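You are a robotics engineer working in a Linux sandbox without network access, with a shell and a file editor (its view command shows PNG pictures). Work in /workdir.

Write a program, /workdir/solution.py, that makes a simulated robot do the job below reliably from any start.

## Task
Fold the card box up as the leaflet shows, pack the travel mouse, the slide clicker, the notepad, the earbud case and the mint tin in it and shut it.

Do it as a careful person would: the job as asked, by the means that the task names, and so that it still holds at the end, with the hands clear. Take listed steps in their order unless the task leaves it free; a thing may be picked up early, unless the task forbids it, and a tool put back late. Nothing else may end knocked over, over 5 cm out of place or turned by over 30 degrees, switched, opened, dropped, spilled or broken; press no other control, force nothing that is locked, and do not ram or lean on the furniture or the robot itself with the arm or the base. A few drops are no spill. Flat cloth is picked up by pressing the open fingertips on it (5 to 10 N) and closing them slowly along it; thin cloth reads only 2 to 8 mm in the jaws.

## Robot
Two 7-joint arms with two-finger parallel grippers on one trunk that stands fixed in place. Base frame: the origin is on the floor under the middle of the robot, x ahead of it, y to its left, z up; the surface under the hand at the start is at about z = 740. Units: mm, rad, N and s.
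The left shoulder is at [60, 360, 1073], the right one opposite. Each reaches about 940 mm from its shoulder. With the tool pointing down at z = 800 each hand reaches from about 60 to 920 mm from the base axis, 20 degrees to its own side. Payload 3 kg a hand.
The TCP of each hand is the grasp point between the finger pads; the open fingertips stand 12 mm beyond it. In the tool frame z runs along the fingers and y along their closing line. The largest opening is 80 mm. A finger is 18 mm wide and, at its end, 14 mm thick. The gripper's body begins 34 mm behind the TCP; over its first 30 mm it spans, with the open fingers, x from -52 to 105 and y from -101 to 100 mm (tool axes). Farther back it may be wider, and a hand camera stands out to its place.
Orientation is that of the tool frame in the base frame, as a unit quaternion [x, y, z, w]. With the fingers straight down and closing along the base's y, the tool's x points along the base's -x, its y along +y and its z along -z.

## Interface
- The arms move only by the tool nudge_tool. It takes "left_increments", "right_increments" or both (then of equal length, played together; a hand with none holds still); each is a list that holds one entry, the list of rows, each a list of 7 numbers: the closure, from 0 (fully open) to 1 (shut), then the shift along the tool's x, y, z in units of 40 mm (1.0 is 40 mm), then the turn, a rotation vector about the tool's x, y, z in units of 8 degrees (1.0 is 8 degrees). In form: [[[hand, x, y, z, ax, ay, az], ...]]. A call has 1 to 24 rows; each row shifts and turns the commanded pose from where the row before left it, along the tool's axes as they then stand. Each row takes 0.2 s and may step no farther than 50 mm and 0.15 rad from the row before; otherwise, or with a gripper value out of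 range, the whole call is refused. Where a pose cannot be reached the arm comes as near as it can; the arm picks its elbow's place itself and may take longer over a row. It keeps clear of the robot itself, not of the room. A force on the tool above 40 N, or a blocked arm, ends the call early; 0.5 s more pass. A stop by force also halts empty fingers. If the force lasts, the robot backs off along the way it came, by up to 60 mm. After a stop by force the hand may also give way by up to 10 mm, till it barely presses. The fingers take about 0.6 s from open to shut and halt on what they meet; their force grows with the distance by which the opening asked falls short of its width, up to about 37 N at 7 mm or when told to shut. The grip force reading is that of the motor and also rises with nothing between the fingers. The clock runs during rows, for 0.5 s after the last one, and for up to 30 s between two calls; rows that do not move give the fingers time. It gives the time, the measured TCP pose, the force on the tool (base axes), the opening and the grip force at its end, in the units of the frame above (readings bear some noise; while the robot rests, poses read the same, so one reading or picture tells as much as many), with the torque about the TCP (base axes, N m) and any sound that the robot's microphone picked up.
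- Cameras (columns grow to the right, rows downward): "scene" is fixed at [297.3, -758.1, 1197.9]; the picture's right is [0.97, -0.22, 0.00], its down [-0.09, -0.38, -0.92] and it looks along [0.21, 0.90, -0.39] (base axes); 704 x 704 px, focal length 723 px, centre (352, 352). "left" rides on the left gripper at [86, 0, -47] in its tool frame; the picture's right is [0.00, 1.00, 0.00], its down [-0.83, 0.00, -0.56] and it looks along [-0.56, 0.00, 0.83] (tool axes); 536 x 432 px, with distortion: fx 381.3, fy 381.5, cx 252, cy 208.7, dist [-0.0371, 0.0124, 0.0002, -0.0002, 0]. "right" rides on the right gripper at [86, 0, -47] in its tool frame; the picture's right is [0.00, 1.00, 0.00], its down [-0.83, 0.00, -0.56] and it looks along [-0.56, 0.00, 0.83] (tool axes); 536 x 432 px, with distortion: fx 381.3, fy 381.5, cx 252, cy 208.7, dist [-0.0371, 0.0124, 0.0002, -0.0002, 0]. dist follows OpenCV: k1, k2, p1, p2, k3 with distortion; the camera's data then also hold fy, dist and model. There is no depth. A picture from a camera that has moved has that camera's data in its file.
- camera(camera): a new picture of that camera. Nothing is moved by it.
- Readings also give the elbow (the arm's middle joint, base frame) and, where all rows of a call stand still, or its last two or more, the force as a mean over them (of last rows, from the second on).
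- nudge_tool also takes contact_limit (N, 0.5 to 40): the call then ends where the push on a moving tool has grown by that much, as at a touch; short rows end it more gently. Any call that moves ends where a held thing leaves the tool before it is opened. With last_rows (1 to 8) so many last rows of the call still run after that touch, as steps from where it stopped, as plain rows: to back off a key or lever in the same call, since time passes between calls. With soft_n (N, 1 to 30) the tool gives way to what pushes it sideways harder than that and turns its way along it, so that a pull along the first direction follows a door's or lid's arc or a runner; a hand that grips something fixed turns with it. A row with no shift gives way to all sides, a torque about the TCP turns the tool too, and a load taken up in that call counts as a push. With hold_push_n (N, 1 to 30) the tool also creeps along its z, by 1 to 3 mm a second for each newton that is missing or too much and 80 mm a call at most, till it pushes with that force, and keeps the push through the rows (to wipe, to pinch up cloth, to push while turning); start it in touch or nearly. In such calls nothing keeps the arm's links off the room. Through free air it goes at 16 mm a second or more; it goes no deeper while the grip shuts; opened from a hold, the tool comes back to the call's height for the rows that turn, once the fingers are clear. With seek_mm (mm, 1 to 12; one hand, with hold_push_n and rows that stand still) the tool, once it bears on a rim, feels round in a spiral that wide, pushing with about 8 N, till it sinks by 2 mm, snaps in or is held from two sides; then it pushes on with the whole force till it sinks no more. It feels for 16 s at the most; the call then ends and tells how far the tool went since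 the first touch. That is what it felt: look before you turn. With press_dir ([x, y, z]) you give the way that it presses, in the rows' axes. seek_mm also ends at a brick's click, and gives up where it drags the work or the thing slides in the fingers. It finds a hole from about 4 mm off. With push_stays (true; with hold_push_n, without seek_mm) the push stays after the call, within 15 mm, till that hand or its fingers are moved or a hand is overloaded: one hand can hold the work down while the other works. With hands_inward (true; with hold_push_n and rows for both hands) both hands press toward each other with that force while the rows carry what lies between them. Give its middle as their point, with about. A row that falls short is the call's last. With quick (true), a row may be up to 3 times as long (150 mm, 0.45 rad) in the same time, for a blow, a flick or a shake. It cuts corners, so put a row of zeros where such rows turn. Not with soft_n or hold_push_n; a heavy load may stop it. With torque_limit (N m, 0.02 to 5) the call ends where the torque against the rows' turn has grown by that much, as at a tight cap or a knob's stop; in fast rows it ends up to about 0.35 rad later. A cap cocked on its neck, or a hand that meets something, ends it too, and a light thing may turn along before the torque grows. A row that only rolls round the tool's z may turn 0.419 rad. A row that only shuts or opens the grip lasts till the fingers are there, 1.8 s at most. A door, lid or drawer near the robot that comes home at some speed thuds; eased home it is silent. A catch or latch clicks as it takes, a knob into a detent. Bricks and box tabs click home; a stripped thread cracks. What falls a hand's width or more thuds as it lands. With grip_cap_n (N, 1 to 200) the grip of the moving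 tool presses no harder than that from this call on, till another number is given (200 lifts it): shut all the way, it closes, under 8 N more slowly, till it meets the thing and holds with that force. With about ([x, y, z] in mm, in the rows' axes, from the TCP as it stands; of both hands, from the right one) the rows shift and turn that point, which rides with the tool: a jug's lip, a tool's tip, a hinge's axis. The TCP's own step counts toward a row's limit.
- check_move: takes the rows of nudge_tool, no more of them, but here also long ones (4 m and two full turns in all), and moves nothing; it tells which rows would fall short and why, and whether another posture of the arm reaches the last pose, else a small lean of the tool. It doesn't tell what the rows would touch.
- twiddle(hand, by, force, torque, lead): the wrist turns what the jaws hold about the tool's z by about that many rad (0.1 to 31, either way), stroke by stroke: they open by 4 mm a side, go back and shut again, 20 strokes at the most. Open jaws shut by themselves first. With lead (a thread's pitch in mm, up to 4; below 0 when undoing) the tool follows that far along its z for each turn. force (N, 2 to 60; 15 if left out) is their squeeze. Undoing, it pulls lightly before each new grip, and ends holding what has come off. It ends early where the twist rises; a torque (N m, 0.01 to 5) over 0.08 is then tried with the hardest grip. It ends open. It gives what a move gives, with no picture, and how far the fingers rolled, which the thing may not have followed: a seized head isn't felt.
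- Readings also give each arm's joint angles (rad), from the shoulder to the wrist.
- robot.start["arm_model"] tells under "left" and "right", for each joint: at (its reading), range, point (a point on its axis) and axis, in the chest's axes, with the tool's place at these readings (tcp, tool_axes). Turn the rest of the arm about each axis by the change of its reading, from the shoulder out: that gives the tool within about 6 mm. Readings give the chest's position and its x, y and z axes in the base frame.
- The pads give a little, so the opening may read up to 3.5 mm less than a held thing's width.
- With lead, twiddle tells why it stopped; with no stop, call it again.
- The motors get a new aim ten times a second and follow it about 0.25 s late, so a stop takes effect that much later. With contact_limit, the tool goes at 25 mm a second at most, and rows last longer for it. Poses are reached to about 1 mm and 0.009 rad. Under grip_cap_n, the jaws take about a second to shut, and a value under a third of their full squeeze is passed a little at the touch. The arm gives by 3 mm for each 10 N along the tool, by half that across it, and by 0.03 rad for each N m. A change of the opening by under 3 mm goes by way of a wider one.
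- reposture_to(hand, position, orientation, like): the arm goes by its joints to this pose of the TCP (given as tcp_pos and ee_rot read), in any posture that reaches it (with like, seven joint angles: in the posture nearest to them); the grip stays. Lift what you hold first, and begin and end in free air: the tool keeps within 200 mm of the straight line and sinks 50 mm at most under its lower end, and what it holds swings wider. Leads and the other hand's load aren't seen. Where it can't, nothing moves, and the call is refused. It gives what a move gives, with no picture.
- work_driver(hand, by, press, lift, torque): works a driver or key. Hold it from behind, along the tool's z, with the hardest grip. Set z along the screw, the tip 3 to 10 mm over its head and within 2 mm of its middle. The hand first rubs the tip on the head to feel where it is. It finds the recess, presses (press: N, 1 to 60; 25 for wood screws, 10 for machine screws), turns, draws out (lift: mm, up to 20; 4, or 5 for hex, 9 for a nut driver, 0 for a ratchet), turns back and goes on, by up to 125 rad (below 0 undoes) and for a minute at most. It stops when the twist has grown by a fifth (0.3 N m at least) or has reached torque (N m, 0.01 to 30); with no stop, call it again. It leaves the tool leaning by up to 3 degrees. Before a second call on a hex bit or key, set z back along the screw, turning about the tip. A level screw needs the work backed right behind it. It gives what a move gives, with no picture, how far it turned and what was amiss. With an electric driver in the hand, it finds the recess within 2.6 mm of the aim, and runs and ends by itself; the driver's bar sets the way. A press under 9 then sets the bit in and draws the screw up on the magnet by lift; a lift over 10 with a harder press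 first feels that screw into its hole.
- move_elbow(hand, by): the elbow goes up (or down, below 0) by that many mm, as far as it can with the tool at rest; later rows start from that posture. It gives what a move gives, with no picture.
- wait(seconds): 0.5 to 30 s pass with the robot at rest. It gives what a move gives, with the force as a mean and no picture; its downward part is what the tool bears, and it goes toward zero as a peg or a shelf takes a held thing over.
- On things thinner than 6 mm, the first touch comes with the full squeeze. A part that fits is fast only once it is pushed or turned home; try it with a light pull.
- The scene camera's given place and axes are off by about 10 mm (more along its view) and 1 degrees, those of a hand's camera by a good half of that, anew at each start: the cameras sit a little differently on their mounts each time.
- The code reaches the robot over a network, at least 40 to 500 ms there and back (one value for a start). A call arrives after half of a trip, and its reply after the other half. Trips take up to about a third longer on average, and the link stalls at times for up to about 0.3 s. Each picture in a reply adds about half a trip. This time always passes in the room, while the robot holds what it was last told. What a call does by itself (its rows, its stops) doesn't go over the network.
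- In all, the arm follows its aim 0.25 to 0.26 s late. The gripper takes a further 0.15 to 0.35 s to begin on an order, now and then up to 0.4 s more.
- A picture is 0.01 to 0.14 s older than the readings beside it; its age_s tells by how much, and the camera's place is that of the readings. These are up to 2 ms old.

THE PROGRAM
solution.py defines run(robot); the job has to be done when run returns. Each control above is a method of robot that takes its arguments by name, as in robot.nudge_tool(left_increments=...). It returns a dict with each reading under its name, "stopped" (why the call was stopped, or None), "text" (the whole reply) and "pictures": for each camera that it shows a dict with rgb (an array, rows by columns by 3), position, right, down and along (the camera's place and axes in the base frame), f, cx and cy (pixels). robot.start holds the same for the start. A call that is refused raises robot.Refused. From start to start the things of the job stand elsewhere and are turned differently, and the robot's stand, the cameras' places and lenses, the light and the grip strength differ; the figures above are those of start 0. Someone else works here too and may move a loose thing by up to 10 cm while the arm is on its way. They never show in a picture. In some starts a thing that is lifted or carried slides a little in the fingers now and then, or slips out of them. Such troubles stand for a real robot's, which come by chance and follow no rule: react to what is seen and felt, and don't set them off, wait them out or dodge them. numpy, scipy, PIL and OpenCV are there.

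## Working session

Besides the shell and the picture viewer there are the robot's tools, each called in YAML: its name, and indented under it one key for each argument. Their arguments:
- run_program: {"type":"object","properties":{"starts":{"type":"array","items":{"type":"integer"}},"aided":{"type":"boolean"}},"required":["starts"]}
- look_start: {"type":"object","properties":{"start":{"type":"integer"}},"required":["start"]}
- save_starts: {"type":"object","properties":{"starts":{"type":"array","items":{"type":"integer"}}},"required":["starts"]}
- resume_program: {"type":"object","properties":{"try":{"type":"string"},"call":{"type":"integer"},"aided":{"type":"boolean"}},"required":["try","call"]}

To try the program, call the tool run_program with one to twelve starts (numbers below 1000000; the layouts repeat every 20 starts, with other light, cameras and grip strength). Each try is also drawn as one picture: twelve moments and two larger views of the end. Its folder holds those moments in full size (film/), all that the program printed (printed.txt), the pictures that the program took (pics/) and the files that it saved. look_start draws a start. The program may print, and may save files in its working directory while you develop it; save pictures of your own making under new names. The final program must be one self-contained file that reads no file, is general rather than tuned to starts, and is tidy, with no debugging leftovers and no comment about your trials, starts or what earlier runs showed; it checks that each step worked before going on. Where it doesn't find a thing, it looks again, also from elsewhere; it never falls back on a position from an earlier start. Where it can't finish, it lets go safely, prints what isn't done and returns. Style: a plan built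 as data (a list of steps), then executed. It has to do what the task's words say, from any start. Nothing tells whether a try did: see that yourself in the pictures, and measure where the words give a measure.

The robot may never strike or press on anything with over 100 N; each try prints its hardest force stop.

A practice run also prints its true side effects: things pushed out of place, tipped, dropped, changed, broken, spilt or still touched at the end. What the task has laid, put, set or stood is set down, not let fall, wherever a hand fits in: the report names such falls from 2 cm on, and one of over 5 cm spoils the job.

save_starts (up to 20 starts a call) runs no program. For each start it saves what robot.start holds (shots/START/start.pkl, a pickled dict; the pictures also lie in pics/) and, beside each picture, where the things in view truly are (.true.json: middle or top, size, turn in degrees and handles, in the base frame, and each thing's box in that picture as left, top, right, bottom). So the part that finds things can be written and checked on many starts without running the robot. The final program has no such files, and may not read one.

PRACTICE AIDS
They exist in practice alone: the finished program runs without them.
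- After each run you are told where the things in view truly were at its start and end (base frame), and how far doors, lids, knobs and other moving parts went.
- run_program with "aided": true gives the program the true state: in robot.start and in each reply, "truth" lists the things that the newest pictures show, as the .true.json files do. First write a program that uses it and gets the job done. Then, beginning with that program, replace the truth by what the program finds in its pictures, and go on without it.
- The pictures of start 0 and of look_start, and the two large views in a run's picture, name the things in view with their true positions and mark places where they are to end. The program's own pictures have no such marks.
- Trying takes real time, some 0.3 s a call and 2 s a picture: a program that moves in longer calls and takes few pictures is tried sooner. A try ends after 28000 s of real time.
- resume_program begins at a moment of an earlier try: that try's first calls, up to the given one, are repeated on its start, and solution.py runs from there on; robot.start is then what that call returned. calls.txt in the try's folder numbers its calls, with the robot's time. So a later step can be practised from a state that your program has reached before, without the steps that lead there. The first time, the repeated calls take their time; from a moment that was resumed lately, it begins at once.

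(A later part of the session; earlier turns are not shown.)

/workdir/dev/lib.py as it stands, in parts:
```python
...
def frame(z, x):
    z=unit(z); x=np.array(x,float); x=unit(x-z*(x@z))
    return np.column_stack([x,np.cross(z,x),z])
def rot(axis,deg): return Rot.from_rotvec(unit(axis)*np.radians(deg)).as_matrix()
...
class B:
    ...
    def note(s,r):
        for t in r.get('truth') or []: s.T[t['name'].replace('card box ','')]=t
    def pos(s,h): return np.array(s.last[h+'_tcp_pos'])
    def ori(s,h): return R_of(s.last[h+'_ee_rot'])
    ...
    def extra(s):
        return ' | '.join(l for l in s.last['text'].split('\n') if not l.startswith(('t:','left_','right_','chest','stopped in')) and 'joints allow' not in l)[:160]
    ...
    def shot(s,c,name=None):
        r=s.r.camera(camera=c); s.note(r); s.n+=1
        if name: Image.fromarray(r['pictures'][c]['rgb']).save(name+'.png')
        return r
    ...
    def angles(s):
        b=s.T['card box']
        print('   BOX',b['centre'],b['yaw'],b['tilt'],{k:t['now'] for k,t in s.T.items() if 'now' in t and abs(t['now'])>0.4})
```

```bash
cd /workdir; cat >> dev/lib.py <<'EOF'
class X(B):
    """Commanded-pose tracking."""
    def __init__(s,robot):
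        B.__init__(s,robot)
        if 'card box' not in s.T: s.shot('scene')
        s.refix()
    def refix(s):
        bx=s.T['card box']; s.Rb=rot([0,0,1],bx['yaw']); s.o=np.array([*bx['centre'][:2],740.])
    def W(s,X,Y,Z): return s.o+s.Rb@np.array([X,Y,Z],float)
    def L(s,p): return s.Rb.T@(np.array(p)-s.o)
    def rows(s,h,way,g,step=35,ang=0.12):
        p0,R0=s.cp[h],s.cR[h]; rows=[]
        for w in way:
            p,R=np.array(w[0],float),w[1]; gg=w[2] if len(w)>2 else g
            rv=Rot.from_matrix(R0.T@R).as_rotvec()
            n=int(max(1,np.ceil(np.linalg.norm(p-p0)/step),np.ceil(np.linalg.norm(rv)/ang)))
            Rc=R0
            for i in range(n):
                rows.append([float(v) for v in [gg,*(Rc.T@((p-p0)/n)/40),*(rv/n/np.radians(8))]])
                Rc=Rc@Rot.from_rotvec(rv/n).as_matrix()
            p0,R0=p,R
        return rows
    def path(s,h,way,g=None,step=35,ang=0.12,quiet=False,tail=0,**kw):
        if g is not None: s.g[h]=g
        rows=s.rows(h,way,s.g[h],step,ang); s.g[h]=rows[-1][0]
        rows+=[[s.g[h],0,0,0,0,0,0]]*tail
        for i in range(0,len(rows),24):
            s.last=s.r.nudge_tool(**{h+'_increments':[rows[i:i+24]]},**kw)
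            if s.last['stopped']: break
        s.note(s.last); s.cp[h],s.cR[h]=np.array(way[-1][0],float),way[-1][1]
        err=s.pos(h)-s.cp[h]
        if s.last['stopped'] or 'out of reach' in s.last['text'] or 'hold_push_n' in kw: s.cp[h],s.cR[h]=s.pos(h),s.ori(h)
        if not quiet or s.last['stopped'] or s.extra(): print(h,'at',s.L(s.pos(h)),'err',s.Rb.T@err,'F',s.F(h),'gap',s.last[h+'_finger_gap'],(s.last['stopped'] or '')[:60], s.extra())
    def F(s,h): return s.Rb.T@np.array(s.last.get(h+'_mean force',s.last[h+'_ft_force']))
    def move(s,h,p,R=None,g=None,**kw): s.path(h,[(np.array(p,float),s.cR[h] if R is None else R)],g,**kw)
    def grip(s,h,g,n=4,**kw): s.path(h,[(s.cp[h],s.cR[h])],g,tail=n-1,**kw)
EOF
cat > dev/e.py <<'EOF'
def run(robot):
    b=X(robot); W=b.W; Rb=b.Rb
    b.move('left',[520,420,1050],quiet=True)
    h='right'
    R0=frame([0,0,-1],[0,-1,0])
    def Rt(th): return Rb@rot([0,1,0],th)@R0
    def st():
        R=b.ori(h); g=b.last[h+'_finger_gap']; y=R[:,1]*np.sign(R[:,1]@Rb[:,0])
        tip=b.L(b.pos(h)+12*R[:,2]-y*g/2); tin=b.L(b.pos(h)+12*R[:,2]+y*(g/2+13))
        s=b.T['left side']; ph=np.radians(s['now']); pv=b.L(s['pivot'])
        print('   phi',s['now'],'th %.1f'%-np.degrees(np.arcsin((Rb.T@y)[2])),'gap',g,'grip',b.last[h+'_grip_force'],'F',b.F(h),'tqY %.2f'%(Rb.T@b.last[h+'_wrist_torque'])[1],'outer tip',tip[[0,2]],'edge',np.array([pv[0]-48.5*np.cos(ph),1.5+48.5*np.sin(ph)]),'inner tip',tin[[0,2]],b.last['stopped'] or '')
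    b.move(h,W(-108,0,200),Rt(-3),quiet=True)
    b.move(h,W(-108,0,25),Rt(-3),quiet=True)
    b.shot(h)
    b.move(h,W(-108,0,5),Rt(-3),contact_limit=4,step=5); st()
    z0=b.pos(h)[2]-740; pen=10
    b.move(h,W(-108,0,z0-pen),Rt(-3),step=2,tail=3); st()
    b.grip(h,1,8,grip_cap_n=16); st()
    g0=b.last[h+'_finger_gap']
    d=g0-48.5
    P=np.array([-108+g0/2+13,3.0]) # pivot X,Z
    for ph in (3,6,9,12,15,18,22,26,30,35,40,50,60,68):
        r=np.radians(ph); ex=48.5*np.cos(r)+d+13; ez=48.5*np.sin(r)-3
        th=np.arctan2(ez,ex); L=np.hypot(ex,ez); g=L-13
        a=g/2+13
        XX=P[0]-a*np.cos(th)+12*np.sin(th); Z=P[1]+a*np.sin(th)+12*np.cos(th)-pen
        b.move(h,W(XX,0,Z),Rt(np.degrees(th)),quiet=True,tail=2); st()
        if b.last[h+'_finger_gap']<g-10: break
    b.grip(h,0,6); st()
    robot.wait(seconds=5); b.shot('scene'); st()
EOF
cat dev/lib.py dev/e.py > solution.py
```

```text
(no output)
```

run_program:
  starts: [10]
  aided: true

```text
start 10: the program ran to its end; ended at 24 s after 11 calls; force stops 3, the hardest at 40 N; side effects: none; picture: runs/007_start10/film.png
truly, at the start (base frame, mm): card box middle [549.0, 168.0, 741.0], turned 8.0 degrees; travel mouse middle [509.0, -123.0, 754.0], turned 71.0 degrees; card box inside top [548.0, 170.0, 743.0], turned 8.0 degrees; slide clicker middle [582.0, -250.0, 749.0], turned 136.0 degrees; notepad middle [680.0, -200.0, 750.0], turned -14.0 degrees; earbud case middle [647.0, -71.0, 751.0], turned 41.0 degrees; mint tin middle [770.0, -204.0, 749.0], turned 34.0 degrees; blue bag roll middle [505.0, -375.0, 822.0], turned -90.0 degrees; black bag roll middle [600.0, -375.0, 822.0], turned -90.0 degrees; green bag roll middle [695.0, -375.0, 822.0], turned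 -90.0 degrees; rod middle [600.0, -463.0, 760.0], turned -90.0 degrees; card box right side middle [668.0, 185.0, 741.0], turned to 0.0 degrees (shut 90.0, open 0.0); card box back wall middle [533.0, 273.0, 741.0], turned to -0.0 degrees (shut 90.0, open 0.0); card box front wall middle [564.0, 63.0, 741.0], turned to -0.0 degrees (shut 90.0, open 0.0); card box right back ear middle [653.0, 290.0, 741.0], turned to 0.0 degrees (shut 90.0, open 0.0); card box right front ear middle [684.0, 79.0, 741.0], turned to -0.0 degrees (shut 90.0, open 0.0)
truly, at the end (base frame, mm): card box middle [557.0, 170.0, 741.0], turned 9.0 degrees; card box inside top [557.0, 172.0, 743.0], turned 9.0 degrees; slide clicker middle [582.0, -250.0, 749.0], turned 136.0 degrees; earbud case middle [647.0, -71.0, 751.0], turned 41.0 degrees; mint tin middle [770.0, -204.0, 749.0], turned 34.0 degrees; card box left side middle [437.0, 152.0, 742.0], turned to 0.9 degrees (shut 90.0, open 0.0); card box left back ear middle [421.0, 256.0, 742.0], turned to 0.2 degrees (shut 90.0, open 0.0); card box left front ear middle [453.0, 46.0, 742.0], turned to 0.0 degrees (shut 90.0, open 0.0); card box back wall middle [541.0, 275.0, 742.0], turned to 0.0 degrees (shut 90.0, open 0.0); card box front wall middle [573.0, 65.0, 742.0], turned to 0.1 degrees (shut 90.0, open 0.0); card box wall top middle [577.0, 38.0, 742.0], turned to -0.0 degrees (shut 90.0, open 0.0); card box inner wall middle [581.0, 11.0, 742.0], turned to -0.0 degrees (shut 90.0, open 0.0); card box left lid wing middle [415.0, 361.0, 742.0], turned to 0.1 degrees (shut 90.0, open 0.0); card box lid middle [525.0, 375.0, 742.0], turned to -0.0 degrees (shut 90.0, open 0.0); card box right side middle [677.0, 189.0, 742.0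], turned to 0.0 degrees (shut 90.0, open 0.0); card box right back ear middle [660.0, 293.0, 742.0], turned to 0.2 degrees (shut 90.0, open 0.0)
truly, parts that move: card box right side turns from 90 (shut) to 0 (open) degrees: 0 at the start, 0 to 0 on the way, 0 at the end; card box back wall turns from 90 (shut) to 0 (open) degrees: -0 at the start, -0 to -0 on the way, 0 at the end; card box front wall turns from 90 (shut) to 0 (open) degrees: -0 at the start, -0 to 0.1 on the way, 0.1 at the end; card box right back ear turns from 90 (shut) to 0 (open) degrees: 0 at the start, 0 to 0.2 on the way, 0.2 at the end; card box right front ear turns from 90 (shut) to 0 (open) degrees: -0 at the start, -0 to -0 on the way, -0 at the end; card box lid turns from 90 (shut) to 0 (open) degrees: 0 at the start, 0 to 0 on the way, -0 at the end; card box lid flap turns from 90 (shut) to 0 (open) degrees: 0 at the start, 0 to 0 on the way, 0 at the end; card box right lid wing turns from 90 (shut) to 0 (open) degrees: 0 at the start, 0 to 0 on the way, 0 at the end
right at [-108.5   -0.5   14.7] err [-0.5 -0.5  9.7] F [0.2 0.6 1. ] gap 79.9 stopped in row 4 (right hand): the force on the tool passed  stops so far: 1, the hardest at 40 N
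   phi 0.0 th -3.0 gap 79.9 grip 0.0 F [0.2 0.6 1. ] tqY -0.02 outer tip [-147.8    0.6] edge [-145.5    1.5] inner tip [-55.    5.5] stopped in row 4 (right hand): the force on the tool passed its limit at 40 N (the readings are from after the stop); the commanded pose is now the measured one
right at [-107.4    0.1   13.8] err [0.6 0.1 9.1] F [-4.7 -3.  18.6] gap 79.9  stops so far: 1, the hardest at 40 N
   phi 0.0 th -2.0 gap 79.9 grip 0.1 F [-4.7 -3.  18.6] tqY 0.72 outer tip [-146.9    0.4] edge [-145.5    1.5] inner tip [-54.1   3.7] 
right at [-110.     1.5   14. ] err [-2.   1.5  9.3] F [-8.6 -5.  20.3] gap 79.5 stopped in row 1 (right hand): the force on the tool passed  stops so far: 2, the hardest at 40 N
   phi 0.9 th -2.4 gap 79.5 grip 0.0 F [-8.6 -5.  20.3] tqY 0.06 outer tip [-149.2    0.4] edge [-140.4    2.3] inner tip [-56.8   4.2] stopped in row 1 (right hand): the force on the tool passed its limit at 40 N (the readings are from after the stop); the commanded pose is now the measured one
right at [-106.6    1.5   14.1] err [1.4 1.5 9.4] F [-3.7 -1.1 19.3] gap 67.1 stopped in row 3 (right hand): the force on the tool passed  stops so far: 3, the hardest at 40 N
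   phi 0.9 th -2.1 gap 67.1 grip 0.1 F [-3.7 -1.1 19.3] tqY -0.00 outer tip [-139.7    0.9] edge [-138.3    2.3] inner tip [-59.7   3.8] stopped in row 3 (right hand): the force on the tool passed its limit at 40 N (the readings are from after the stop); the commanded pose is now the measured one
right at [-106.5    1.4   14.1] err [ 0.1 -0.   0. ] F [0.  0.1 0.1] gap 79.9  stops so far: 3, the hardest at 40 N
   phi 0.9 th -1.8 gap 79.9 grip 0.2 F [0.  0.1 0.1] tqY 0.01 outer tip [-146.1    0.8] edge [-137.3    2.3] inner tip [-53.2   3.8] 
   phi 0.9 th -1.8 gap 79.9 grip 0.2 F [0.  0.1 0.1] tqY 0.01 outer tip [-146.1    0.8] edge [-137.3    2.3] inner tip [-53.2   3.8]
```

```bash
cd /workdir; python3 - <<'EOF'
s=open('dev/e.py').read()
s=s.replace("Rt(-3)","Rt(-0.6)").replace("    b.move(h,W(-108,0,5),Rt(-0.6),contact_limit=4,step=5); st()\n    z0=b.pos(h)[2]-740; pen=10\n","    b.move(h,W(-108,0,18),Rt(-0.6),quiet=True); z0=14.7; pen=9\n").replace("step=2,tail=3","step=1,tail=3").replace("grip_cap_n=16","grip_cap_n=14")
open('dev/e.py','w').write(s)
EOF
cat dev/lib.py dev/e.py > solution.py
```

```text
(no output)
```

run_program:
  starts: [10]
  aided: true

```text
start 10: the program ran to its end; ended at 41 s after 17 calls; force stops 0; side effects: desk box is still touched; picture: runs/008_start10/film.png
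truly, at the start (base frame, mm): card box middle [549.0, 168.0, 741.0], turned 8.0 degrees; travel mouse middle [509.0, -123.0, 754.0], turned 71.0 degrees; card box inside top [548.0, 170.0, 743.0], turned 8.0 degrees; slide clicker middle [582.0, -250.0, 749.0], turned 136.0 degrees; notepad middle [680.0, -200.0, 750.0], turned -14.0 degrees; earbud case middle [647.0, -71.0, 751.0], turned 41.0 degrees; mint tin middle [770.0, -204.0, 749.0], turned 34.0 degrees; blue bag roll middle [505.0, -375.0, 822.0], turned -90.0 degrees; black bag roll middle [600.0, -375.0, 822.0], turned -90.0 degrees; green bag roll middle [695.0, -375.0, 822.0], turned -90.0 degrees; rod middle [600.0, -463.0, 760.0], turned -90.0 degrees; card box right side middle [668.0, 185.0, 741.0], turned to 0.0 degrees (shut 90.0, open 0.0); card box back wall middle [533.0, 273.0, 741.0], turned to -0.0 degrees (shut 90.0, open 0.0); card box front wall middle [564.0, 63.0, 741.0], turned to -0.0 degrees (shut 90.0, open 0.0); card box right back ear middle [653.0, 290.0, 741.0], turned to 0.0 degrees (shut 90.0, open 0.0); card box right front ear middle [684.0, 79.0, 741.0], turned to -0.0 degrees (shut 90.0, open 0.0)
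truly, at the end (base frame, mm): card box middle [557.0, 172.0, 741.0], turned 9.0 degrees; travel mouse middle [509.0, -123.0, 754.0], turned 71.0 degrees; card box inside top [556.0, 174.0, 743.0], turned 9.0 degrees; slide clicker middle [582.0, -250.0, 749.0], turned 136.0 degrees; earbud case middle [647.0, -71.0, 751.0], turned 41.0 degrees; mint tin middle [770.0, -204.0, 749.0], turned 34.0 degrees; card box left side middle [437.0, 153.0, 742.0], turned to 0.4 degrees (shut 90.0, open 0.0); card box left back ear middle [420.0, 257.0, 742.0], turned to 0.2 degrees (shut 90.0, open 0.0); card box left front ear middle [454.0, 47.0, 742.0], turned to 0.0 degrees (shut 90.0, open 0.0); card box back wall middle [539.0, 277.0, 742.0], turned to 0.0 degrees (shut 90.0, open 0.0); card box front wall middle [574.0, 67.0, 742.0], turned to 0.0 degrees (shut 90.0, open 0.0); card box wall top middle [578.0, 40.0, 742.0], turned to -0.0 degrees (shut 90.0, open 0.0); card box inner wall middle [583.0, 13.0, 742.0], turned to -0.0 degrees (shut 90.0, open 0.0); card box left lid wing middle [413.0, 362.0, 742.0], turned to 0.0 degrees (shut 90.0, open 0.0); card box right side middle [676.0, 192.0, 742.0], turned to 0.0 degrees (shut 90.0, open 0.0); card box lid middle [523.0, 377.0, 742.0], turned to -0.0 degrees (shut 90.0, open 0.0)
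truly, parts that move: card box right side turns from 90 (shut) to 0 (open) degrees: 0 at the start, 0 to 0 on the way, 0 at the end; card box back wall turns from 90 (shut) to 0 (open) degrees: -0 at the start, -0 to 0.1 on the way, 0 at the end; card box front wall turns from 90 (shut) to 0 (open) degrees: -0 at the start, -0 to 0.1 on the way, 0 at the end; card box right back ear turns from 90 (shut) to 0 (open) degrees: 0 at the start, 0 to 0 on the way, 0 at the end; card box right front ear turns from 90 (shut) to 0 (open) degrees: -0 at the start, -0 to -0 on the way, -0 at the end; card box lid turns from 90 (shut) to 0 (open) degrees: 0 at the start, 0 to 0 on the way, -0 at the end; card box lid flap turns from 90 (shut) to 0 (open) degrees: 0 at the start, 0 to 0 on the way, 0 at the end; card box right lid wing turns from 90 (shut) to 0 (open) degrees: 0 at the start, 0 to 0 on the way, 0 at the end
right at [-107.8    0.3   13.7] err [0.2 0.3 8. ] F [-4.1 -3.6 15.8] gap 79.4  
   phi 0.0 th -1.8 gap 79.4 grip 0.0 F [-4.1 -3.6 15.8] tqY -0.59 outer tip [-147.1    0.5] edge [-145.4    1.5] inner tip [-54.8   3.4] 
right at [-107.6    1.    13.8] err [0.4 1.  8.1] F [-2.7 -3.4 15.4] gap 75.8  
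   phi 0.0 th -1.7 gap 75.8 grip 11.7 F [-2.7 -3.4 15.4] tqY -0.43 outer tip [-145.1    0.7] edge [-145.4    1.5] inner tip [-56.4   3.3] 
   phi 0.4 th -1.4 gap 75.7 grip 11.4 F [-4.2 -3.8 16.1] tqY -0.62 outer tip [-144.9    1. ] edge [-145.4    1.8] inner tip [-56.2   3.1] 
   phi 2.9 th -0.0 gap 74.8 grip 12.5 F [-2.4 -1.  13.2] tqY -0.51 outer tip [-144.9    3. ] edge [-145.3    4. ] inner tip [-57.1   3. ] 
   phi 5.3 th 1.6 gap 74.8 grip 11.5 F [-3.7 -2.6 14.6] tqY -0.65 outer tip [-144.7    5.2] edge [-144.2    6. ] inner tip [-56.9   2.7] 
   phi 8.3 th 3.4 gap 74.5 grip 12.8 F [-3.6 -2.5 13. ] tqY -0.67 outer tip [-144.     7.5] edge [-143.7    8.5] inner tip [-56.7   2.3] 
   phi 10.6 th 4.7 gap 74.3 grip 12.7 F [-3.  -1.8 11.9] tqY -0.66 outer tip [-143.5    9.5] edge [-143.4   10.4] inner tip [-56.5   2.3] 
   phi 13.5 th 6.6 gap 73.2 grip 12.0 F [-2.6 -1.4 11.9] tqY -0.74 outer tip [-142.8   12. ] edge [-142.9   12.8] inner tip [-57.2   2.1] 
   phi 0.3 th 9.3 gap 48.7 grip 0.1 F [1.4 0.5 9.6] tqY 0.12 outer tip [-127.3   12.7] edge [-150.3    1.8] inner tip [-66.5   2.7] 
right at [-101.     2.    22.8] err [3.  2.  8.3] F [-1.3  0.6  4.1] gap 79.7  
   phi 0.4 th 8.8 gap 79.7 grip 0.0 F [-1.3  0.6  4.1] tqY -0.23 outer tip [-142.2   17. ] edge [-137.2    1.8] inner tip [-50.6   2.9] 
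   phi 0.4 th 8.8 gap 79.7 grip 0.0 F [-1.3  0.6  4.1] tqY -0.23 outer tip [-142.2   17. ] edge [-137.2    1.8] inner tip [-50.6   2.9]
```

```bash
cd /workdir; python3 - <<'EOF'
s=open('dev/e.py').read()
s=s.replace("Rt(-0.6)","Rt(-0.3)").replace("pen=9","pen=13").replace("grip_cap_n=14","grip_cap_n=24").replace("(3,6,9,12,15,18,22,26,30,35,40,50,60,68)","(6,12,15,18,21,24,27,30,35,40,50,60,68)")
open('dev/e.py','w').write(s)
EOF
cat dev/lib.py dev/e.py > solution.py
```

```text
(no output)
```

run_program:
  starts: [10]
  aided: true

```text
start 10: the program ran to its end; ended at 45 s after 18 calls; force stops 0; side effects: desk box is still touched; picture: runs/009_start10/film.png
truly, at the start (base frame, mm): card box middle [549.0, 168.0, 741.0], turned 8.0 degrees; travel mouse middle [509.0, -123.0, 754.0], turned 71.0 degrees; card box inside top [548.0, 170.0, 743.0], turned 8.0 degrees; slide clicker middle [582.0, -250.0, 749.0], turned 136.0 degrees; notepad middle [680.0, -200.0, 750.0], turned -14.0 degrees; earbud case middle [647.0, -71.0, 751.0], turned 41.0 degrees; mint tin middle [770.0, -204.0, 749.0], turned 34.0 degrees; blue bag roll middle [505.0, -375.0, 822.0], turned -90.0 degrees; black bag roll middle [600.0, -375.0, 822.0], turned -90.0 degrees; green bag roll middle [695.0, -375.0, 822.0], turned -90.0 degrees; rod middle [600.0, -463.0, 760.0], turned -90.0 degrees; card box right side middle [668.0, 185.0, 741.0], turned to 0.0 degrees (shut 90.0, open 0.0); card box back wall middle [533.0, 273.0, 741.0], turned to -0.0 degrees (shut 90.0, open 0.0); card box front wall middle [564.0, 63.0, 741.0], turned to -0.0 degrees (shut 90.0, open 0.0); card box right back ear middle [653.0, 290.0, 741.0], turned to 0.0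 degrees (shut 90.0, open 0.0); card box right front ear middle [684.0, 79.0, 741.0], turned to -0.0 degrees (shut 90.0, open 0.0)
truly, at the end (base frame, mm): card box middle [567.0, 175.0, 741.0], turned 9.0 degrees; travel mouse middle [509.0, -123.0, 754.0], turned 71.0 degrees; card box inside top [567.0, 177.0, 743.0], turned 9.0 degrees; slide clicker middle [582.0, -250.0, 749.0], turned 136.0 degrees; earbud case middle [647.0, -71.0, 751.0], turned 41.0 degrees; card box left side middle [448.0, 157.0, 744.0], turned to 5.9 degrees (shut 90.0, open 0.0); card box left back ear middle [432.0, 261.0, 744.0], turned to 0.1 degrees (shut 90.0, open 0.0); card box left front ear middle [464.0, 50.0, 744.0], turned to -0.0 degrees (shut 90.0, open 0.0); card box back wall middle [551.0, 280.0, 742.0], turned to 0.1 degrees (shut 90.0, open 0.0); card box front wall middle [584.0, 70.0, 742.0], turned to 0.1 degrees (shut 90.0, open 0.0); card box wall top middle [588.0, 42.0, 742.0], turned to -0.1 degrees (shut 90.0, open 0.0); card box inner wall middle [592.0, 15.0, 742.0], turned to -0.0 degrees (shut 90.0, open 0.0); card box left lid wing middle [426.0, 366.0, 742.0], turned to 0.0 degrees (shut 90.0, open 0.0); card box lid middle [536.0, 380.0, 742.0], turned to -0.1 degrees (shut 90.0, open 0.0); card box right side middle [687.0, 193.0, 742.0], turned to 0.1 degrees (shut 90.0, open 0.0); card box right back ear middle [671.0, 298.0, 742.0], turned to 0.3 degrees (shut 90.0, open 0.0)
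truly, parts that move: card box right side turns from 90 (shut) to 0 (open) degrees: 0 at the start, 0 to 0.1 on the way, 0.1 at the end; card box back wall turns from 90 (shut) to 0 (open) degrees: -0 at the start, -0 to 0.2 on the way, 0.1 at the end; card box front wall turns from 90 (shut) to 0 (open) degrees: -0 at the start, -0 to 0.2 on the way, 0.1 at the end; card box right back ear turns from 90 (shut) to 0 (open) degrees: 0 at the start, 0 to 0.3 on the way, 0.3 at the end; card box right front ear turns from 90 (shut) to 0 (open) degrees: -0 at the start, -0 to -0 on the way, -0 at the end; card box lid turns from 90 (shut) to 0 (open) degrees: 0 at the start, -0.1 to 0 on the way, -0.1 at the end; card box lid flap turns from 90 (shut) to 0 (open) degrees: 0 at the start, 0 to 0 on the way, 0 at the end; card box right lid wing turns from 90 (shut) to 0 (open) degrees: 0 at the start, 0 to 0 on the way, 0 at the end
right at [-107.     1.    13.6] err [ 1.   1.  11.9] F [-4.8 -7.1 24.3] gap 79.4  
   phi 0.1 th -1.7 gap 79.4 grip 0.0 F [-4.8 -7.1 24.3] tqY -0.57 outer tip [-146.3    0.4] edge [-144.4    1.6] inner tip [-54.    3.2] 
right at [-107.     2.3   13.7] err [ 1.   2.3 12. ] F [-5.9 -6.  25.6] gap 72.7  
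   phi 0.4 th -1.9 gap 72.7 grip 19.5 F [-5.9 -6.  25.6] tqY -0.57 outer tip [-143.     0.5] edge [-143.3    1.8] inner tip [-57.3   3.3] 
   phi 2.7 th -0.3 gap 72.6 grip 19.0 F [-6.4 -5.  23.2] tqY -0.86 outer tip [-142.8    2.2] edge [-143.2    3.8] inner tip [-57.2   2.6] 
   phi 7.7 th 2.9 gap 69.3 grip 20.4 F [-6.4 -2.6 21.1] tqY -0.80 outer tip [-141.     6.8] edge [-140.7    8. ] inner tip [-58.8   2.6] 
   phi 10.3 th 4.7 gap 69.0 grip 19.4 F [-6.2 -3.  21.3] tqY -0.91 outer tip [-140.6    8.9] edge [-140.4   10.2] inner tip [-58.8   2.1] 
   phi 12.7 th 6.3 gap 68.0 grip 19.7 F [-6.2 -2.6 20.4] tqY -0.91 outer tip [-140.    10.9] edge [-139.9   12.2] inner tip [-59.5   2. ] 
   phi 15.3 th 8.0 gap 67.3 grip 19.9 F [-6.7 -2.8 20.3] tqY -0.90 outer tip [-139.2   13.1] edge [-139.4   14.3] inner tip [-59.6   1.9] 
   phi 18.2 th 10.1 gap 66.2 grip 19.0 F [-7.8 -1.2 19.8] tqY -0.84 outer tip [-138.    15.5] edge [-137.6   16.6] inner tip [-60.    1.6] 
   phi 20.6 th 11.6 gap 65.2 grip 18.4 F [-7.4 -1.6 20.6] tqY -0.79 outer tip [-136.8   17.5] edge [-136.9   18.6] inner tip [-60.2   1.8] 
   phi 5.9 th 13.6 gap 49.1 grip 0.0 F [-6.2 -0.4 19.4] tqY -0.53 outer tip [-125.5   16.6] edge [-135.8    6.5] inner tip [-65.1   2. ] 
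right at [-98.4   4.7  25.7] err [ 3.   4.7 11.8] F [-2.   0.3  6.1] gap 79.3  
   phi 5.9 th 12.5 gap 79.3 grip 0.0 F [-2.   0.3  6.1] tqY -0.35 outer tip [-139.7   22.6] edge [-125.6    6.5] inner tip [-49.6   2.6] 
   phi 5.9 th 12.5 gap 79.3 grip 0.0 F [-2.   0.3  6.1] tqY -0.35 outer tip [-139.7   22.6] edge [-125.6    6.5] inner tip [-49.6   2.6]
```

```bash
cd /workdir; cat >> dev/lib.py <<'EOF'
def lift(b,h,name,hinge,out,cam,length,d,phis,pen=11,cap=18,phi0=0,each=False,tail=1):
    """hinge: (X,Y) box frame; out: outward 2-vector; cam: 2-vector, side of the camera."""
    out=np.array([*out,0.]); up=np.array([0,0,1.]); H=np.array([*hinge,0.]); ax=np.cross(out,up)
    Rt=lambda th: b.Rb@rot(ax,th)@frame([0,0,-1],[*cam,0])
    Wd=lambda r,z: b.W(*(H+out*r+up*z))
    def st(tag):
        R=b.ori(h); g=b.last[h+'_finger_gap']; y=R[:,1]*np.sign(R[:,1]@b.Rb@out)
        tip=b.L(b.pos(h)+12*R[:,2]+y*g/2)-H
        s=b.T[name]; ph=np.radians(s['now']); pv=b.L(s['pivot'])-H
        print('  ',tag,'phi',s['now'],'th %.1f'%np.degrees(np.arcsin(y[2])),'gap',g,'grip',b.last[h+'_grip_force'],'F',b.F(h),'tip',np.array([tip@out,tip[2]]),'edge',np.array([pv@out+length*np.cos(ph),1.5+length*np.sin(ph)]),b.last['stopped'] or '')
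    e0=length*np.cos(np.radians(phi0)); g0=e0+d; mid=(e0-d)/2; go=min(80,g0+8); c=1-go/80
    th0=-0.4
    if b.pos(h)[2]>790: b.move(h,Wd(mid,80),Rt(th0),g=c,quiet=True); b.shot(h)
    b.path(h,[(Wd(mid,25),Rt(th0)),(Wd(mid,18),Rt(th0))],g=c,quiet=True,grip_cap_n=200)
    b.move(h,Wd(mid,14.7-pen),step=2,quiet=True); st('down')
    b.grip(h,1,4,grip_cap_n=cap,quiet=True); st('shut')
    g0=b.last[h+'_finger_gap']; d=g0-e0; way=[]
    P=mid-g0/2-13
    for ph in phis:
        r=np.radians(ph); ex=length*np.cos(r)+d+13; ez=length*(np.sin(r)-np.sin(np.radians(phi0)))-3
        th=np.arctan2(ez,ex); g=np.hypot(ex,ez)-13; a=g/2+13
        way.append((Wd(P+a*np.cos(th)-12*np.sin(th),3+a*np.sin(th)+12*np.cos(th)-pen),Rt(np.degrees(th))))
        if each:
            b.path(h,way[-1:],quiet=True); st('to %d want gap %.1f'%(ph,g))
    if not each: b.path(h,way,quiet=True); st('to %d want gap %.1f'%(ph,g))
    g=b.last[h+'_finger_gap']
    b.move(h,b.cp[h]+[0,0,pen+3],g=1-min(80,g+14)/80,tail=3,quiet=True,grip_cap_n=200); st('free')
    return b.T[name]['now']
EOF
cat > dev/e.py <<'EOF'
def run(robot):
    b=X(robot); W=b.W; Rb=b.Rb
    b.move('left',[520,420,1050],quiet=True)
    h='right'
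    a=lift(b,h,'left side',(-96.5,0),(-1,0),(0,-1),48.5,8,(8,14,20,26,32))
    b.move(h,b.cp[h]+[0,0,40],quiet=True); b.refix()
    a=lift(b,h,'left side',(-96.5,0),(-1,0),(0,-1),48.5,24,[p for p in (20,30,40,50,58,66) if p>a+5],phi0=a,each=True,cap=14)
    b.move(h,b.cp[h]+[0,0,80],quiet=True); b.refix()
    a=lift(b,h,'right side',(96.5,0),(1,0),(0,-1),48.5,24,(8,14,20,26,32))
    b.move(h,b.cp[h]+[0,0,40],quiet=True); b.refix()
    a=lift(b,h,'right side',(96.5,0),(1,0),(0,-1),48.5,24,[p for p in (20,30,40,50,58,66) if p>a+5],phi0=a,cap=14)
    b.move(h,b.cp[h]+[0,0,80],quiet=True); b.shot(h); b.angles()
EOF
cat dev/lib.py dev/e.py > solution.py
```

```text
(no output)
```

run_program:
  starts: [10]
  aided: true

```text
start 10: the program ran to its end; ended at 82 s after 41 calls; force stops 2, the hardest at 51 N; side effects: none; picture: runs/010_start10/film.png
truly, at the start (base frame, mm): card box middle [549.0, 168.0, 741.0], turned 8.0 degrees; travel mouse middle [509.0, -123.0, 754.0], turned 71.0 degrees; card box inside top [548.0, 170.0, 743.0], turned 8.0 degrees; slide clicker middle [582.0, -250.0, 749.0], turned 136.0 degrees; notepad middle [680.0, -200.0, 750.0], turned -14.0 degrees; earbud case middle [647.0, -71.0, 751.0], turned 41.0 degrees; mint tin middle [770.0, -204.0, 749.0], turned 34.0 degrees; blue bag roll middle [505.0, -375.0, 822.0], turned -90.0 degrees; black bag roll middle [600.0, -375.0, 822.0], turned -90.0 degrees; green bag roll middle [695.0, -375.0, 822.0], turned -90.0 degrees; rod middle [600.0, -463.0, 760.0], turned -90.0 degrees; card box right side middle [668.0, 185.0, 741.0], turned to 0.0 degrees (shut 90.0, open 0.0); card box back wall middle [533.0, 273.0, 741.0], turned to -0.0 degrees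 (shut 90.0, open 0.0); card box front wall middle [564.0, 63.0, 741.0], turned to -0.0 degrees (shut 90.0, open 0.0); card box right back ear middle [653.0, 290.0, 741.0], turned to 0.0 degrees (shut 90.0, open 0.0); card box right front ear middle [684.0, 79.0, 741.0], turned to -0.0 degrees (shut 90.0, open 0.0)
truly, at the end (base frame, mm): card box middle [556.0, 176.0, 741.0], turned 9.0 degrees; travel mouse middle [509.0, -123.0, 754.0], turned 71.0 degrees; card box inside top [556.0, 178.0, 743.0], turned 9.0 degrees; slide clicker middle [582.0, -250.0, 749.0], turned 136.0 degrees; notepad middle [680.0, -200.0, 750.0], turned -14.0 degrees; earbud case middle [647.0, -71.0, 751.0], turned 41.0 degrees; mint tin middle [770.0, -204.0, 749.0], turned 34.0 degrees; card box right side middle [676.0, 194.0, 742.0], turned to 0.2 degrees (shut 90.0, open 0.0); card box right front ear middle [692.0, 88.0, 742.0], turned to 0.2 degrees (shut 90.0, open 0.0); card box right back ear middle [660.0, 299.0, 742.0], turned to 0.3 degrees (shut 90.0, open 0.0); card box front wall middle [572.0, 71.0, 742.0], turned to 0.0 degrees (shut 90.0, open 0.0); card box back wall middle [540.0, 281.0, 742.0], turned to 0.0 degrees (shut 90.0, open 0.0); card box wall top middle [576.0, 44.0, 742.0], turned to 0.0 degrees (shut 90.0, open 0.0); card box inner wall middle [580.0, 17.0, 742.0], turned to -0.0 degrees (shut 90.0, open 0.0); box leaflet middle [876.0, 134.0, 873.0], turned -86.0 degrees; card box left side middle [440.0, 159.0, 754.0], turned to 29.9 degrees (shut 90.0, open 0.0)
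truly, parts that move: card box right side turns from 90 (shut) to 0 (open) degrees: 0 at the start, 0 to 0.2 on the way, 0.2 at the end; card box back wall turns from 90 (shut) to 0 (open) degrees: -0 at the start, -0 to 0.1 on the way, 0 at the end; card box front wall turns from 90 (shut) to 0 (open) degrees: -0 at the start, -0 to 0.1 on the way, 0 at the end; card box right back ear turns from 90 (shut) to 0 (open) degrees: 0 at the start, 0 to 0.3 on the way, 0.3 at the end; card box right front ear turns from 90 (shut) to 0 (open) degrees: -0 at the start, -0 to 0.2 on the way, 0.2 at the end; card box lid turns from 90 (shut) to 0 (open) degrees: 0 at the start, 0 to 0 on the way, 0 at the end; card box lid flap turns from 90 (shut) to 0 (open) degrees: 0 at the start, 0 to 0 on the way, 0 at the end; card box right lid wing turns from 90 (shut) to 0 (open) degrees: 0 at the start, 0 to 0 on the way, 0 at the end
ight hand): the force on the tool passed  stops so far: 1, the hardest at 51 N
   to 32 want gap 10.4 phi 0.2 th 38.9 gap 12.5 grip 0.0 F [0.1 0.5 0.8] tip [14.9 31. ] edge [49.8  1.7] stopped in row 9 (right hand): the force on the tool passed its limit at 51 N (the readings are from after the stop); the commanded pose is now the measured one
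right at [99.4  3.1 48.8] err [ 0.4 -2.  -1.6] F [-0.3 -0.1  0. ] gap 26.7  stops so far: 1, the hardest at 51 N
   free phi 0.2 th 39.6 gap 26.7 grip 0.1 F [-0.3 -0.1  0. ] tip [20.8 48.1] edge [49.9  1.7] 
right at [99.2  3.8 88.3] err [ 0.2 -1.2 -2.1] F [ 0.6  0.3 -2.1] gap 26.7  stops so far: 1, the hardest at 51 N
right at [107.4  -2.7  79.1] err [-1.4 -2.7 -0.9] F [ 0.2  0.2 -0.7] gap 80.1  right hand out of reach, approached as far as the arm can: row 6 (row 6: the arm is stretched; short by 2.0 mm and 0.07 rad) | stops so far: 1, the hardest at 5
right at [107.2  -3.3  75.4] err [-1.5 -3.3 57.4] F [ 0.3  0.8 -0.2] gap 80.1  right hand out of reach, approached as far as the arm can: row 1 (row 1: the arm is stretched; short by 23.0 mm and 0.035 rad) | stops so far: 1, the hardest at
right at [103.6  -3.3  38.8] err [-5.2 -3.3 35.1] F [-0.  -0.7  0.7] gap 80.1  right hand out of reach, approached as far as the arm can: row 12 (row 12: the arm is stretched; short by 3.0 mm and 0.0 rad) | stops so far: 1, the hardest at 
   down phi 0.2 th 4.1 gap 80.1 grip 0.0 F [-0.  -0.7  0.7] tip [47.9 29.7] edge [48.2  1.7] 
right at [103.5  -3.4  38.4] err [-0.  -0.1 -0.4] F [ 0.1 -0.   0. ] gap 0.1  stops so far: 1, the hardest at 51 N
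   shut phi 0.2 th 4.1 gap 0.1 grip 0.0 F [ 0.1 -0.   0. ] tip [ 8.  26.4] edge [48.2  1.7] 
right at [98.3 -1.8 23.8] err [24.  -1.8  9.4] F [-0.6  0.3 -0.7] gap 0.1 stopped in row 7 (right hand): the force on the tool passed  stops so far: 2, the hardest at 51 N
   to 66 want gap 31.0 phi 0.2 th 32.5 gap 0.1 grip 0.0 F [-0.6  0.3 -0.7] tip [ 8.3 13.7] edge [48.2  1.7] stopped in row 7 (right hand): the force on the tool passed its limit at 40 N (the readings are from after the stop); the commanded pose is now the measured one
right at [98.1 -1.8 37.4] err [-0.2  0.  -0.4] F [0.  0.1 0.1] gap 14.0  stops so far: 2, the hardest at 51 N
   free phi 0.2 th 32.6 gap 14.0 grip 0.2 F [0.  0.1 0.1] tip [14.  31.1] edge [48.2  1.7] 
right at [ 98.7  -1.7 118.3] err [0.3 0.2 0.5] F [-0.3  0.9  0. ] gap 14.0  stops so far: 2, the hardest at 51 N
   BOX [556.0, 176.0, 741.0] 9.0 0 {'left side': 29.9}
```

```bash
cd /workdir; cat runs/010*/printed.txt | cut -c1-200 | head -18
```

```text
   down phi 0.1 th -1.7 gap 63.1 grip 0.1 F [-6.4 -4.5 20.7] tip [50.5  0.8] edge [48.9  1.6] 
   shut phi 0.1 th -1.6 gap 60.6 grip 16.8 F [-4.4 -4.  19.8] tip [48.2  0.9] edge [47.9  1.6] 
   to 32 want gap 57.0 phi 0.5 th 18.1 gap 29.6 grip 0.0 F [ 3.4 -1.7  9.9] tip [26.5 16.1] edge [56.9  1.9] 
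   free phi 0.5 th 18.7 gap 43.3 grip 0.1 F [-0.3  0.1  0.4] tip [36.6 26.4] edge [58.1  1.9] 
   down phi 0.5 th -2.0 gap 79.3 grip 0.0 F [-2.6 -5.6 19.1] tip [50.8  0.1] edge [47.7  1.9] 
   shut phi 1.0 th -1.9 gap 75.7 grip 12.0 F [-3.1 -5.5 19.8] tip [47.6  0.3] edge [47.6  2.3] 
   to 20 want gap 73.8 phi 15.6 th 6.9 gap 74.7 grip 13.3 F [-1.4 -3.1 16. ] tip [46.2 12.6] edge [45.8 14.5] 
   to 30 want gap 71.8 phi 25.1 th 12.4 gap 72.9 grip 12.9 F [-4.  -2.4 17.9] tip [43.4 20.5] edge [43.  22.1] 
   to 40 want gap 69.2 phi 36.5 th 18.5 gap 70.4 grip 13.5 F [-4.6 -2.1 19.2] tip [38.3 28.7] edge [37.1 30.3] 
   to 50 want gap 65.9 phi 47.1 th 24.4 gap 66.9 grip 12.4 F [-6.3 -1.2 22.3] tip [32.2 35.7] edge [31. 37.] 
   to 58 want gap 62.9 phi 55.3 th 29.2 gap 63.2 grip 12.2 F [-6.6 -2.6 24.2] tip [26.9 40.1] edge [25.6 41.4] 
   to 66 want gap 59.5 phi 62.7 th 34.3 gap 57.4 grip 12.2 F [-6.5 -1.1 24.4] tip [21.8 43.3] edge [20.2 44.6] 
   free phi 30.0 th 33.9 gap 71.2 grip 0.0 F [-0.7  0.4  4.1] tip [26.  50.5] edge [24.1 25.7] 
right at [86.1 -2.3 84.2] err [-22.6  -2.3   4.2] F [-0.7 -0.7  0.1] gap 79.2  right hand out of reach, approached as far as the arm can: row 7 (row 7: the arm is stretched; short by 22.0 mm and 0.052
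right at [87.9 -3.3 73.9] err [-20.9  -3.3  55.9] F [0.2 1.  0.3] gap 79.2  right hand out of reach, approached as far as the arm can: row 1 (row 1: the arm is stretched; short by 23.0 mm and 0.017 ra
right at [89.7 -5.4 63.8] err [-19.1  -5.4  60.1] F [-0.7  0.1  0.5] gap 79.2  right hand out of reach, approached as far as the arm can: row 4 (row 4: the arm is stretched; short by 4.0 mm and 0.0 ra
   down phi 0.1 th -3.0 gap 79.2 grip 0.1 F [-0.7  0.1  0.5] tip [32.1 49.8] edge [49.   1.6] 
   shut phi 0.1 th -3.0 gap 0.0 grip 27.6 F [-0.   0.2  0.1] tip [-7.6 51.8] edge [49.   1.6] 
```

```bash
cd /workdir; sed -n 14,26p runs/010*/calls.txt; cat > dev/e.py <<'EOF'
def pose(b,hinge,out,cam,P,th,g,pen):
    out=np.array([*out,0.]); up=np.array([0,0,1.]); H=np.array([*hinge,0.]); ax=np.cross(out,up)
    t=np.radians(th); a=g/2+(13 if th>0 else 3)
    return (b.W(*(H+out*(P+a*np.cos(t)-12*np.sin(t))+up*(3+a*np.sin(t)+12*np.cos(t)-pen))), b.Rb@rot(ax,th)@frame([0,0,-1],[*cam,0]), 1-g/80)
def run(robot):
    b=X(robot); W=b.W; h='right'
    b.shot(h); b.refix(); b.angles()
    A=((-96.5,0),(-1,0),(0,-1))
    def st(tag=''):
        R=b.ori(h); g=b.last[h+'_finger_gap']; y=R[:,1]*np.sign(R[:,1]@b.Rb@[-1,0,0])
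        s=b.T['left side']; pv=b.L(s['pivot'])
        tip=b.L(b.pos(h)+12*R[:,2]+y*g/2); tin=b.L(b.pos(h)+12*R[:,2]-y*g/2)
        print('  ',tag,'phi',s['now'],'gap',g,'grip',b.last[h+'_grip_force'],'F',b.F(h),'tq %.2f'%(b.Rb.T@b.last[h+'_wrist_torque'])[1],'outer',np.array([pv[0]-tip[0],tip[2]]),'inner',np.array([pv[0]-tin[0],tin[2]]),b.last['stopped'] or '')
    def go(P,th,g,pen,**k): b.path(h,[pose(b,*A,P,th,g,pen)],quiet=True,**k); st('th%d g%d'%(th,g))
    go(-45,1,80,-60); go(-45,1,80,-3); go(-45,1,80,8,step=2)
    for g in (72,66,60,52,44,36): go(-45,1 if g>55 else 6,g,8,tail=3)
    go(-45,3,80,-3,tail=4); b.shot('scene'); st('free')
    b.refix()
    go(-72,20,80,-3); go(-72,20,80,8,step=2)
    for g,th in ((70,22),(60,25),(50,25),(40,24),(30,20),(24,12),(20,6)):
        go(-72,th,g,8,tail=3)
    b.shot('scene')
    go(-72,20,50,-3,tail=2); go(-72,20,80,-3,tail=4); go(-72,20,80,-40); robot.wait(seconds=5); b.shot(h); st('free')
EOF
cat dev/lib.py dev/e.py > solution.py
```

```text
14 32.9 s nudge_tool
15 34.5 s nudge_tool
16 36.0 s nudge_tool
17 37.5 s nudge_tool
18 39.0 s nudge_tool
19 40.4 s nudge_tool
20 42.2 s nudge_tool
21 43.8 s nudge_tool
22 45.1 s nudge_tool
23 47.4 s nudge_tool
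24 47.6 s camera
25 48.8 s nudge_tool
26 50.6 s nudge_tool
```

resume_program:
  try: "010_start10"
  call: 21
  aided: true

```text
start 10: the program ran to its end; ended at 86 s after 27 calls; force stops 0; side effects: none; picture: runs/011_start10/film.png
truly, at the start (base frame, mm): card box middle [549.0, 168.0, 741.0], turned 8.0 degrees; travel mouse middle [509.0, -123.0, 754.0], turned 71.0 degrees; card box inside top [548.0, 170.0, 743.0], turned 8.0 degrees; slide clicker middle [582.0, -250.0, 749.0], turned 136.0 degrees; notepad middle [680.0, -200.0, 750.0], turned -14.0 degrees; earbud case middle [647.0, -71.0, 751.0], turned 41.0 degrees; mint tin middle [770.0, -204.0, 749.0], turned 34.0 degrees; blue bag roll middle [505.0, -375.0, 822.0], turned -90.0 degrees; black bag roll middle [600.0, -375.0, 822.0], turned -90.0 degrees; green bag roll middle [695.0, -375.0, 822.0], turned -90.0 degrees; rod middle [600.0, -463.0, 760.0], turned -90.0 degrees; card box right side middle [668.0, 185.0, 741.0], turned to 0.0 degrees (shut 90.0, open 0.0); card box back wall middle [533.0, 273.0, 741.0], turned to -0.0 degrees (shut 90.0, open 0.0); card box front wall middle [564.0, 63.0, 741.0], turned to -0.0 degrees (shut 90.0, open 0.0); card box right back ear middle [653.0, 290.0, 741.0], turned to 0.0 degrees (shut 90.0, open 0.0); card box right front ear middle [684.0, 79.0, 741.0], turned to -0.0 degrees (shut 90.0, open 0.0)
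truly, at the end (base frame, mm): card box middle [575.0, 178.0, 741.0], turned 10.0 degrees; travel mouse middle [509.0, -123.0, 754.0], turned 71.0 degrees; card box inside top [574.0, 180.0, 743.0], turned 10.0 degrees; slide clicker middle [582.0, -250.0, 749.0], turned 136.0 degrees; earbud case middle [647.0, -71.0, 751.0], turned 41.0 degrees; card box left side middle [459.0, 158.0, 755.0], turned to 33.3 degrees (shut 90.0, open 0.0); card box left front ear middle [478.0, 52.0, 755.0], turned to -0.0 degrees (shut 90.0, open 0.0); card box left back ear middle [441.0, 262.0, 755.0], turned to 0.1 degrees (shut 90.0, open 0.0); card box front wall middle [593.0, 73.0, 742.0], turned to 0.1 degrees (shut 90.0, open 0.0); card box back wall middle [557.0, 283.0, 741.0], turned to 0.0 degrees (shut 90.0, open 0.0); card box wall top middle [597.0, 46.0, 742.0], turned to 0.0 degrees (shut 90.0, open 0.0); card box inner wall middle [602.0, 19.0, 742.0], turned to 0.0 degrees (shut 90.0, open 0.0); card box right side middle [694.0, 199.0, 742.0], turned to 0.5 degrees (shut 90.0, open 0.0); card box left lid wing middle [430.0, 366.0, 742.0], turned to 0.1 degrees (shut 90.0, open 0.0); card box lid middle [539.0, 382.0, 741.0], turned to -0.0 degrees (shut 90.0, open 0.0); card box right front ear middle [712.0, 93.0, 742.0], turned to 0.1 degrees (shut 90.0, open 0.0)
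truly, parts that move: card box right side turns from 90 (shut) to 0 (open) degrees: 0 at the start, 0 to 0.6 on the way, 0.5 at the end; card box back wall turns from 90 (shut) to 0 (open) degrees: -0 at the start, -0 to 0.1 on the way, 0 at the end; card box front wall turns from 90 (shut) to 0 (open) degrees: -0 at the start, -0 to 0.1 on the way, 0.1 at the end; card box right back ear turns from 90 (shut) to 0 (open) degrees: 0 at the start, 0 to 0.3 on the way, 0.3 at the end; card box right front ear turns from 90 (shut) to 0 (open) degrees: -0 at the start, -0 to 0.1 on the way, 0.1 at the end; card box lid turns from 90 (shut) to 0 (open) degrees: 0 at the start, 0 to 0 on the way, -0 at the end; card box lid flap turns from 90 (shut) to 0 (open) degrees: 0 at the start, 0 to 0 on the way, 0 at the end; card box right lid wing turns from 90 (shut) to 0 (open) degrees: 0 at the start, 0 to 0 on the way, 0 at the end
gap 80.0 grip 0.1 F [ 0.4  0.  -0.9] tq 0.03 outer [50.1 63.8] inner [-29.9  62.1] 
   th1 g80 phi 30.0 gap 80.0 grip 0.0 F [-1.   0.3  0.3] tq -0.01 outer [50.3  7.4] inner [-29.7   5.4] 
   th1 g80 phi 30.0 gap 79.3 grip 0.1 F [-2.3 -3.2 15.5] tq -0.66 outer [50.2  3. ] inner [-29.1   3. ] 
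   th1 g72 phi 30.0 gap 70.9 grip 0.0 F [-4.3 -4.1 16. ] tq -0.59 outer [41.7  3. ] inner [-29.2   3. ] 
   th1 g66 phi 30.4 gap 65.3 grip 0.1 F [-5.2 -2.4 16.1] tq -0.53 outer [36.5  3.1] inner [-28.8   3.1] 
   th1 g60 phi 34.7 gap 59.7 grip 0.1 F [-3.1 -1.6 16.7] tq -0.58 outer [30.5  3.3] inner [-29.2   3.1] 
   th6 g52 phi 49.2 gap 51.6 grip 0.1 F [-4.2 -1.7 15.4] tq -0.62 outer [24.3  7.7] inner [-27.1   3.2] 
   th6 g44 phi 56.7 gap 45.2 grip 2.4 F [-3.7 -0.9 16.6] tq -0.55 outer [18.6  7.5] inner [-26.4   3.4] 
   th6 g36 phi 67.5 gap 37.5 grip 4.8 F [-2.6 -0.  15.3] tq -0.50 outer [12.7  6.6] inner [-24.6   3.3] 
   th3 g80 phi 33.6 gap 79.9 grip 0.0 F [-0.5  0.   0.1] tq -0.02 outer [47.5  9.5] inner [-32.2   4.5] 
   free phi 33.6 gap 79.9 grip 0.0 F [-0.5  0.   0.1] tq -0.02 outer [47.5  9.5] inner [-32.2   4.5] 
   th20 g80 phi 33.6 gap 79.9 grip 0.0 F [-0.6  0.7  0.7] tq 0.02 outer [30.5 38.3] inner [-44.3  10. ] 
   th20 g80 phi 33.6 gap 78.8 grip 0.1 F [-4.  -1.9 14.8] tq -0.57 outer [29.7 32.5] inner [-44.7   6.5] 
   th22 g70 phi 33.5 gap 68.6 grip 0.0 F [-3.9 -3.1 14.9] tq -0.52 outer [19.1 31.6] inner [-44.9   6.8] 
   th25 g60 phi 33.5 gap 58.2 grip 0.1 F [-1.5 -0.4 13.6] tq -0.42 outer [ 8.  31.8] inner [-45.    7.8] 
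   th25 g50 phi 33.4 gap 48.0 grip 0.0 F [-3.8 -1.4 14.1] tq -0.37 outer [-0.6 27.6] inner [-44.3   7.7] 
   th24 g40 phi 33.4 gap 39.0 grip 0.0 F [-3.2 -0.9 14.6] tq -0.29 outer [-8.1 23.1] inner [-43.9   7.5] 
   th20 g30 phi 33.4 gap 28.9 grip 0.0 F [-4.2 -2.5 14.7] tq -0.26 outer [-15.9  16.3] inner [-43.1   6.5] 
   th12 g24 phi 33.4 gap 22.7 grip 0.1 F [-3.3 -0.9 14.4] tq -0.21 outer [-21.3   9.6] inner [-43.5   4.9] 
   th6 g20 phi 33.4 gap 19.2 grip 0.1 F [-2.6 -0.2 13.7] tq -0.26 outer [-24.3   5.3] inner [-43.4   3.4] 
   th20 g50 phi 33.3 gap 50.3 grip 0.0 F [ 0.2 -0.1  0. ] tq -0.02 outer [ 8.7 27.5] inner [-38.4  10. ] 
   th20 g80 phi 33.3 gap 80.2 grip 0.1 F [-0.1  0.   0.2] tq 0.02 outer [36.6 38.2] inner [-38.6  10.3] 
   th20 g80 phi 33.3 gap 80.2 grip 0.1 F [0.3 0.9 0.6] tq 0.06 outer [36.2 74.8] inner [-38.9  46.9] 
   free phi 33.3 gap 80.2 grip 0.1 F [0.3 0.9 0.6] tq 0.06 outer [36.2 74.8] inner [-38.9  46.9]
```

```bash
cd /workdir; ls runs | tail -2
```

```text
010_start10
011_start10
```

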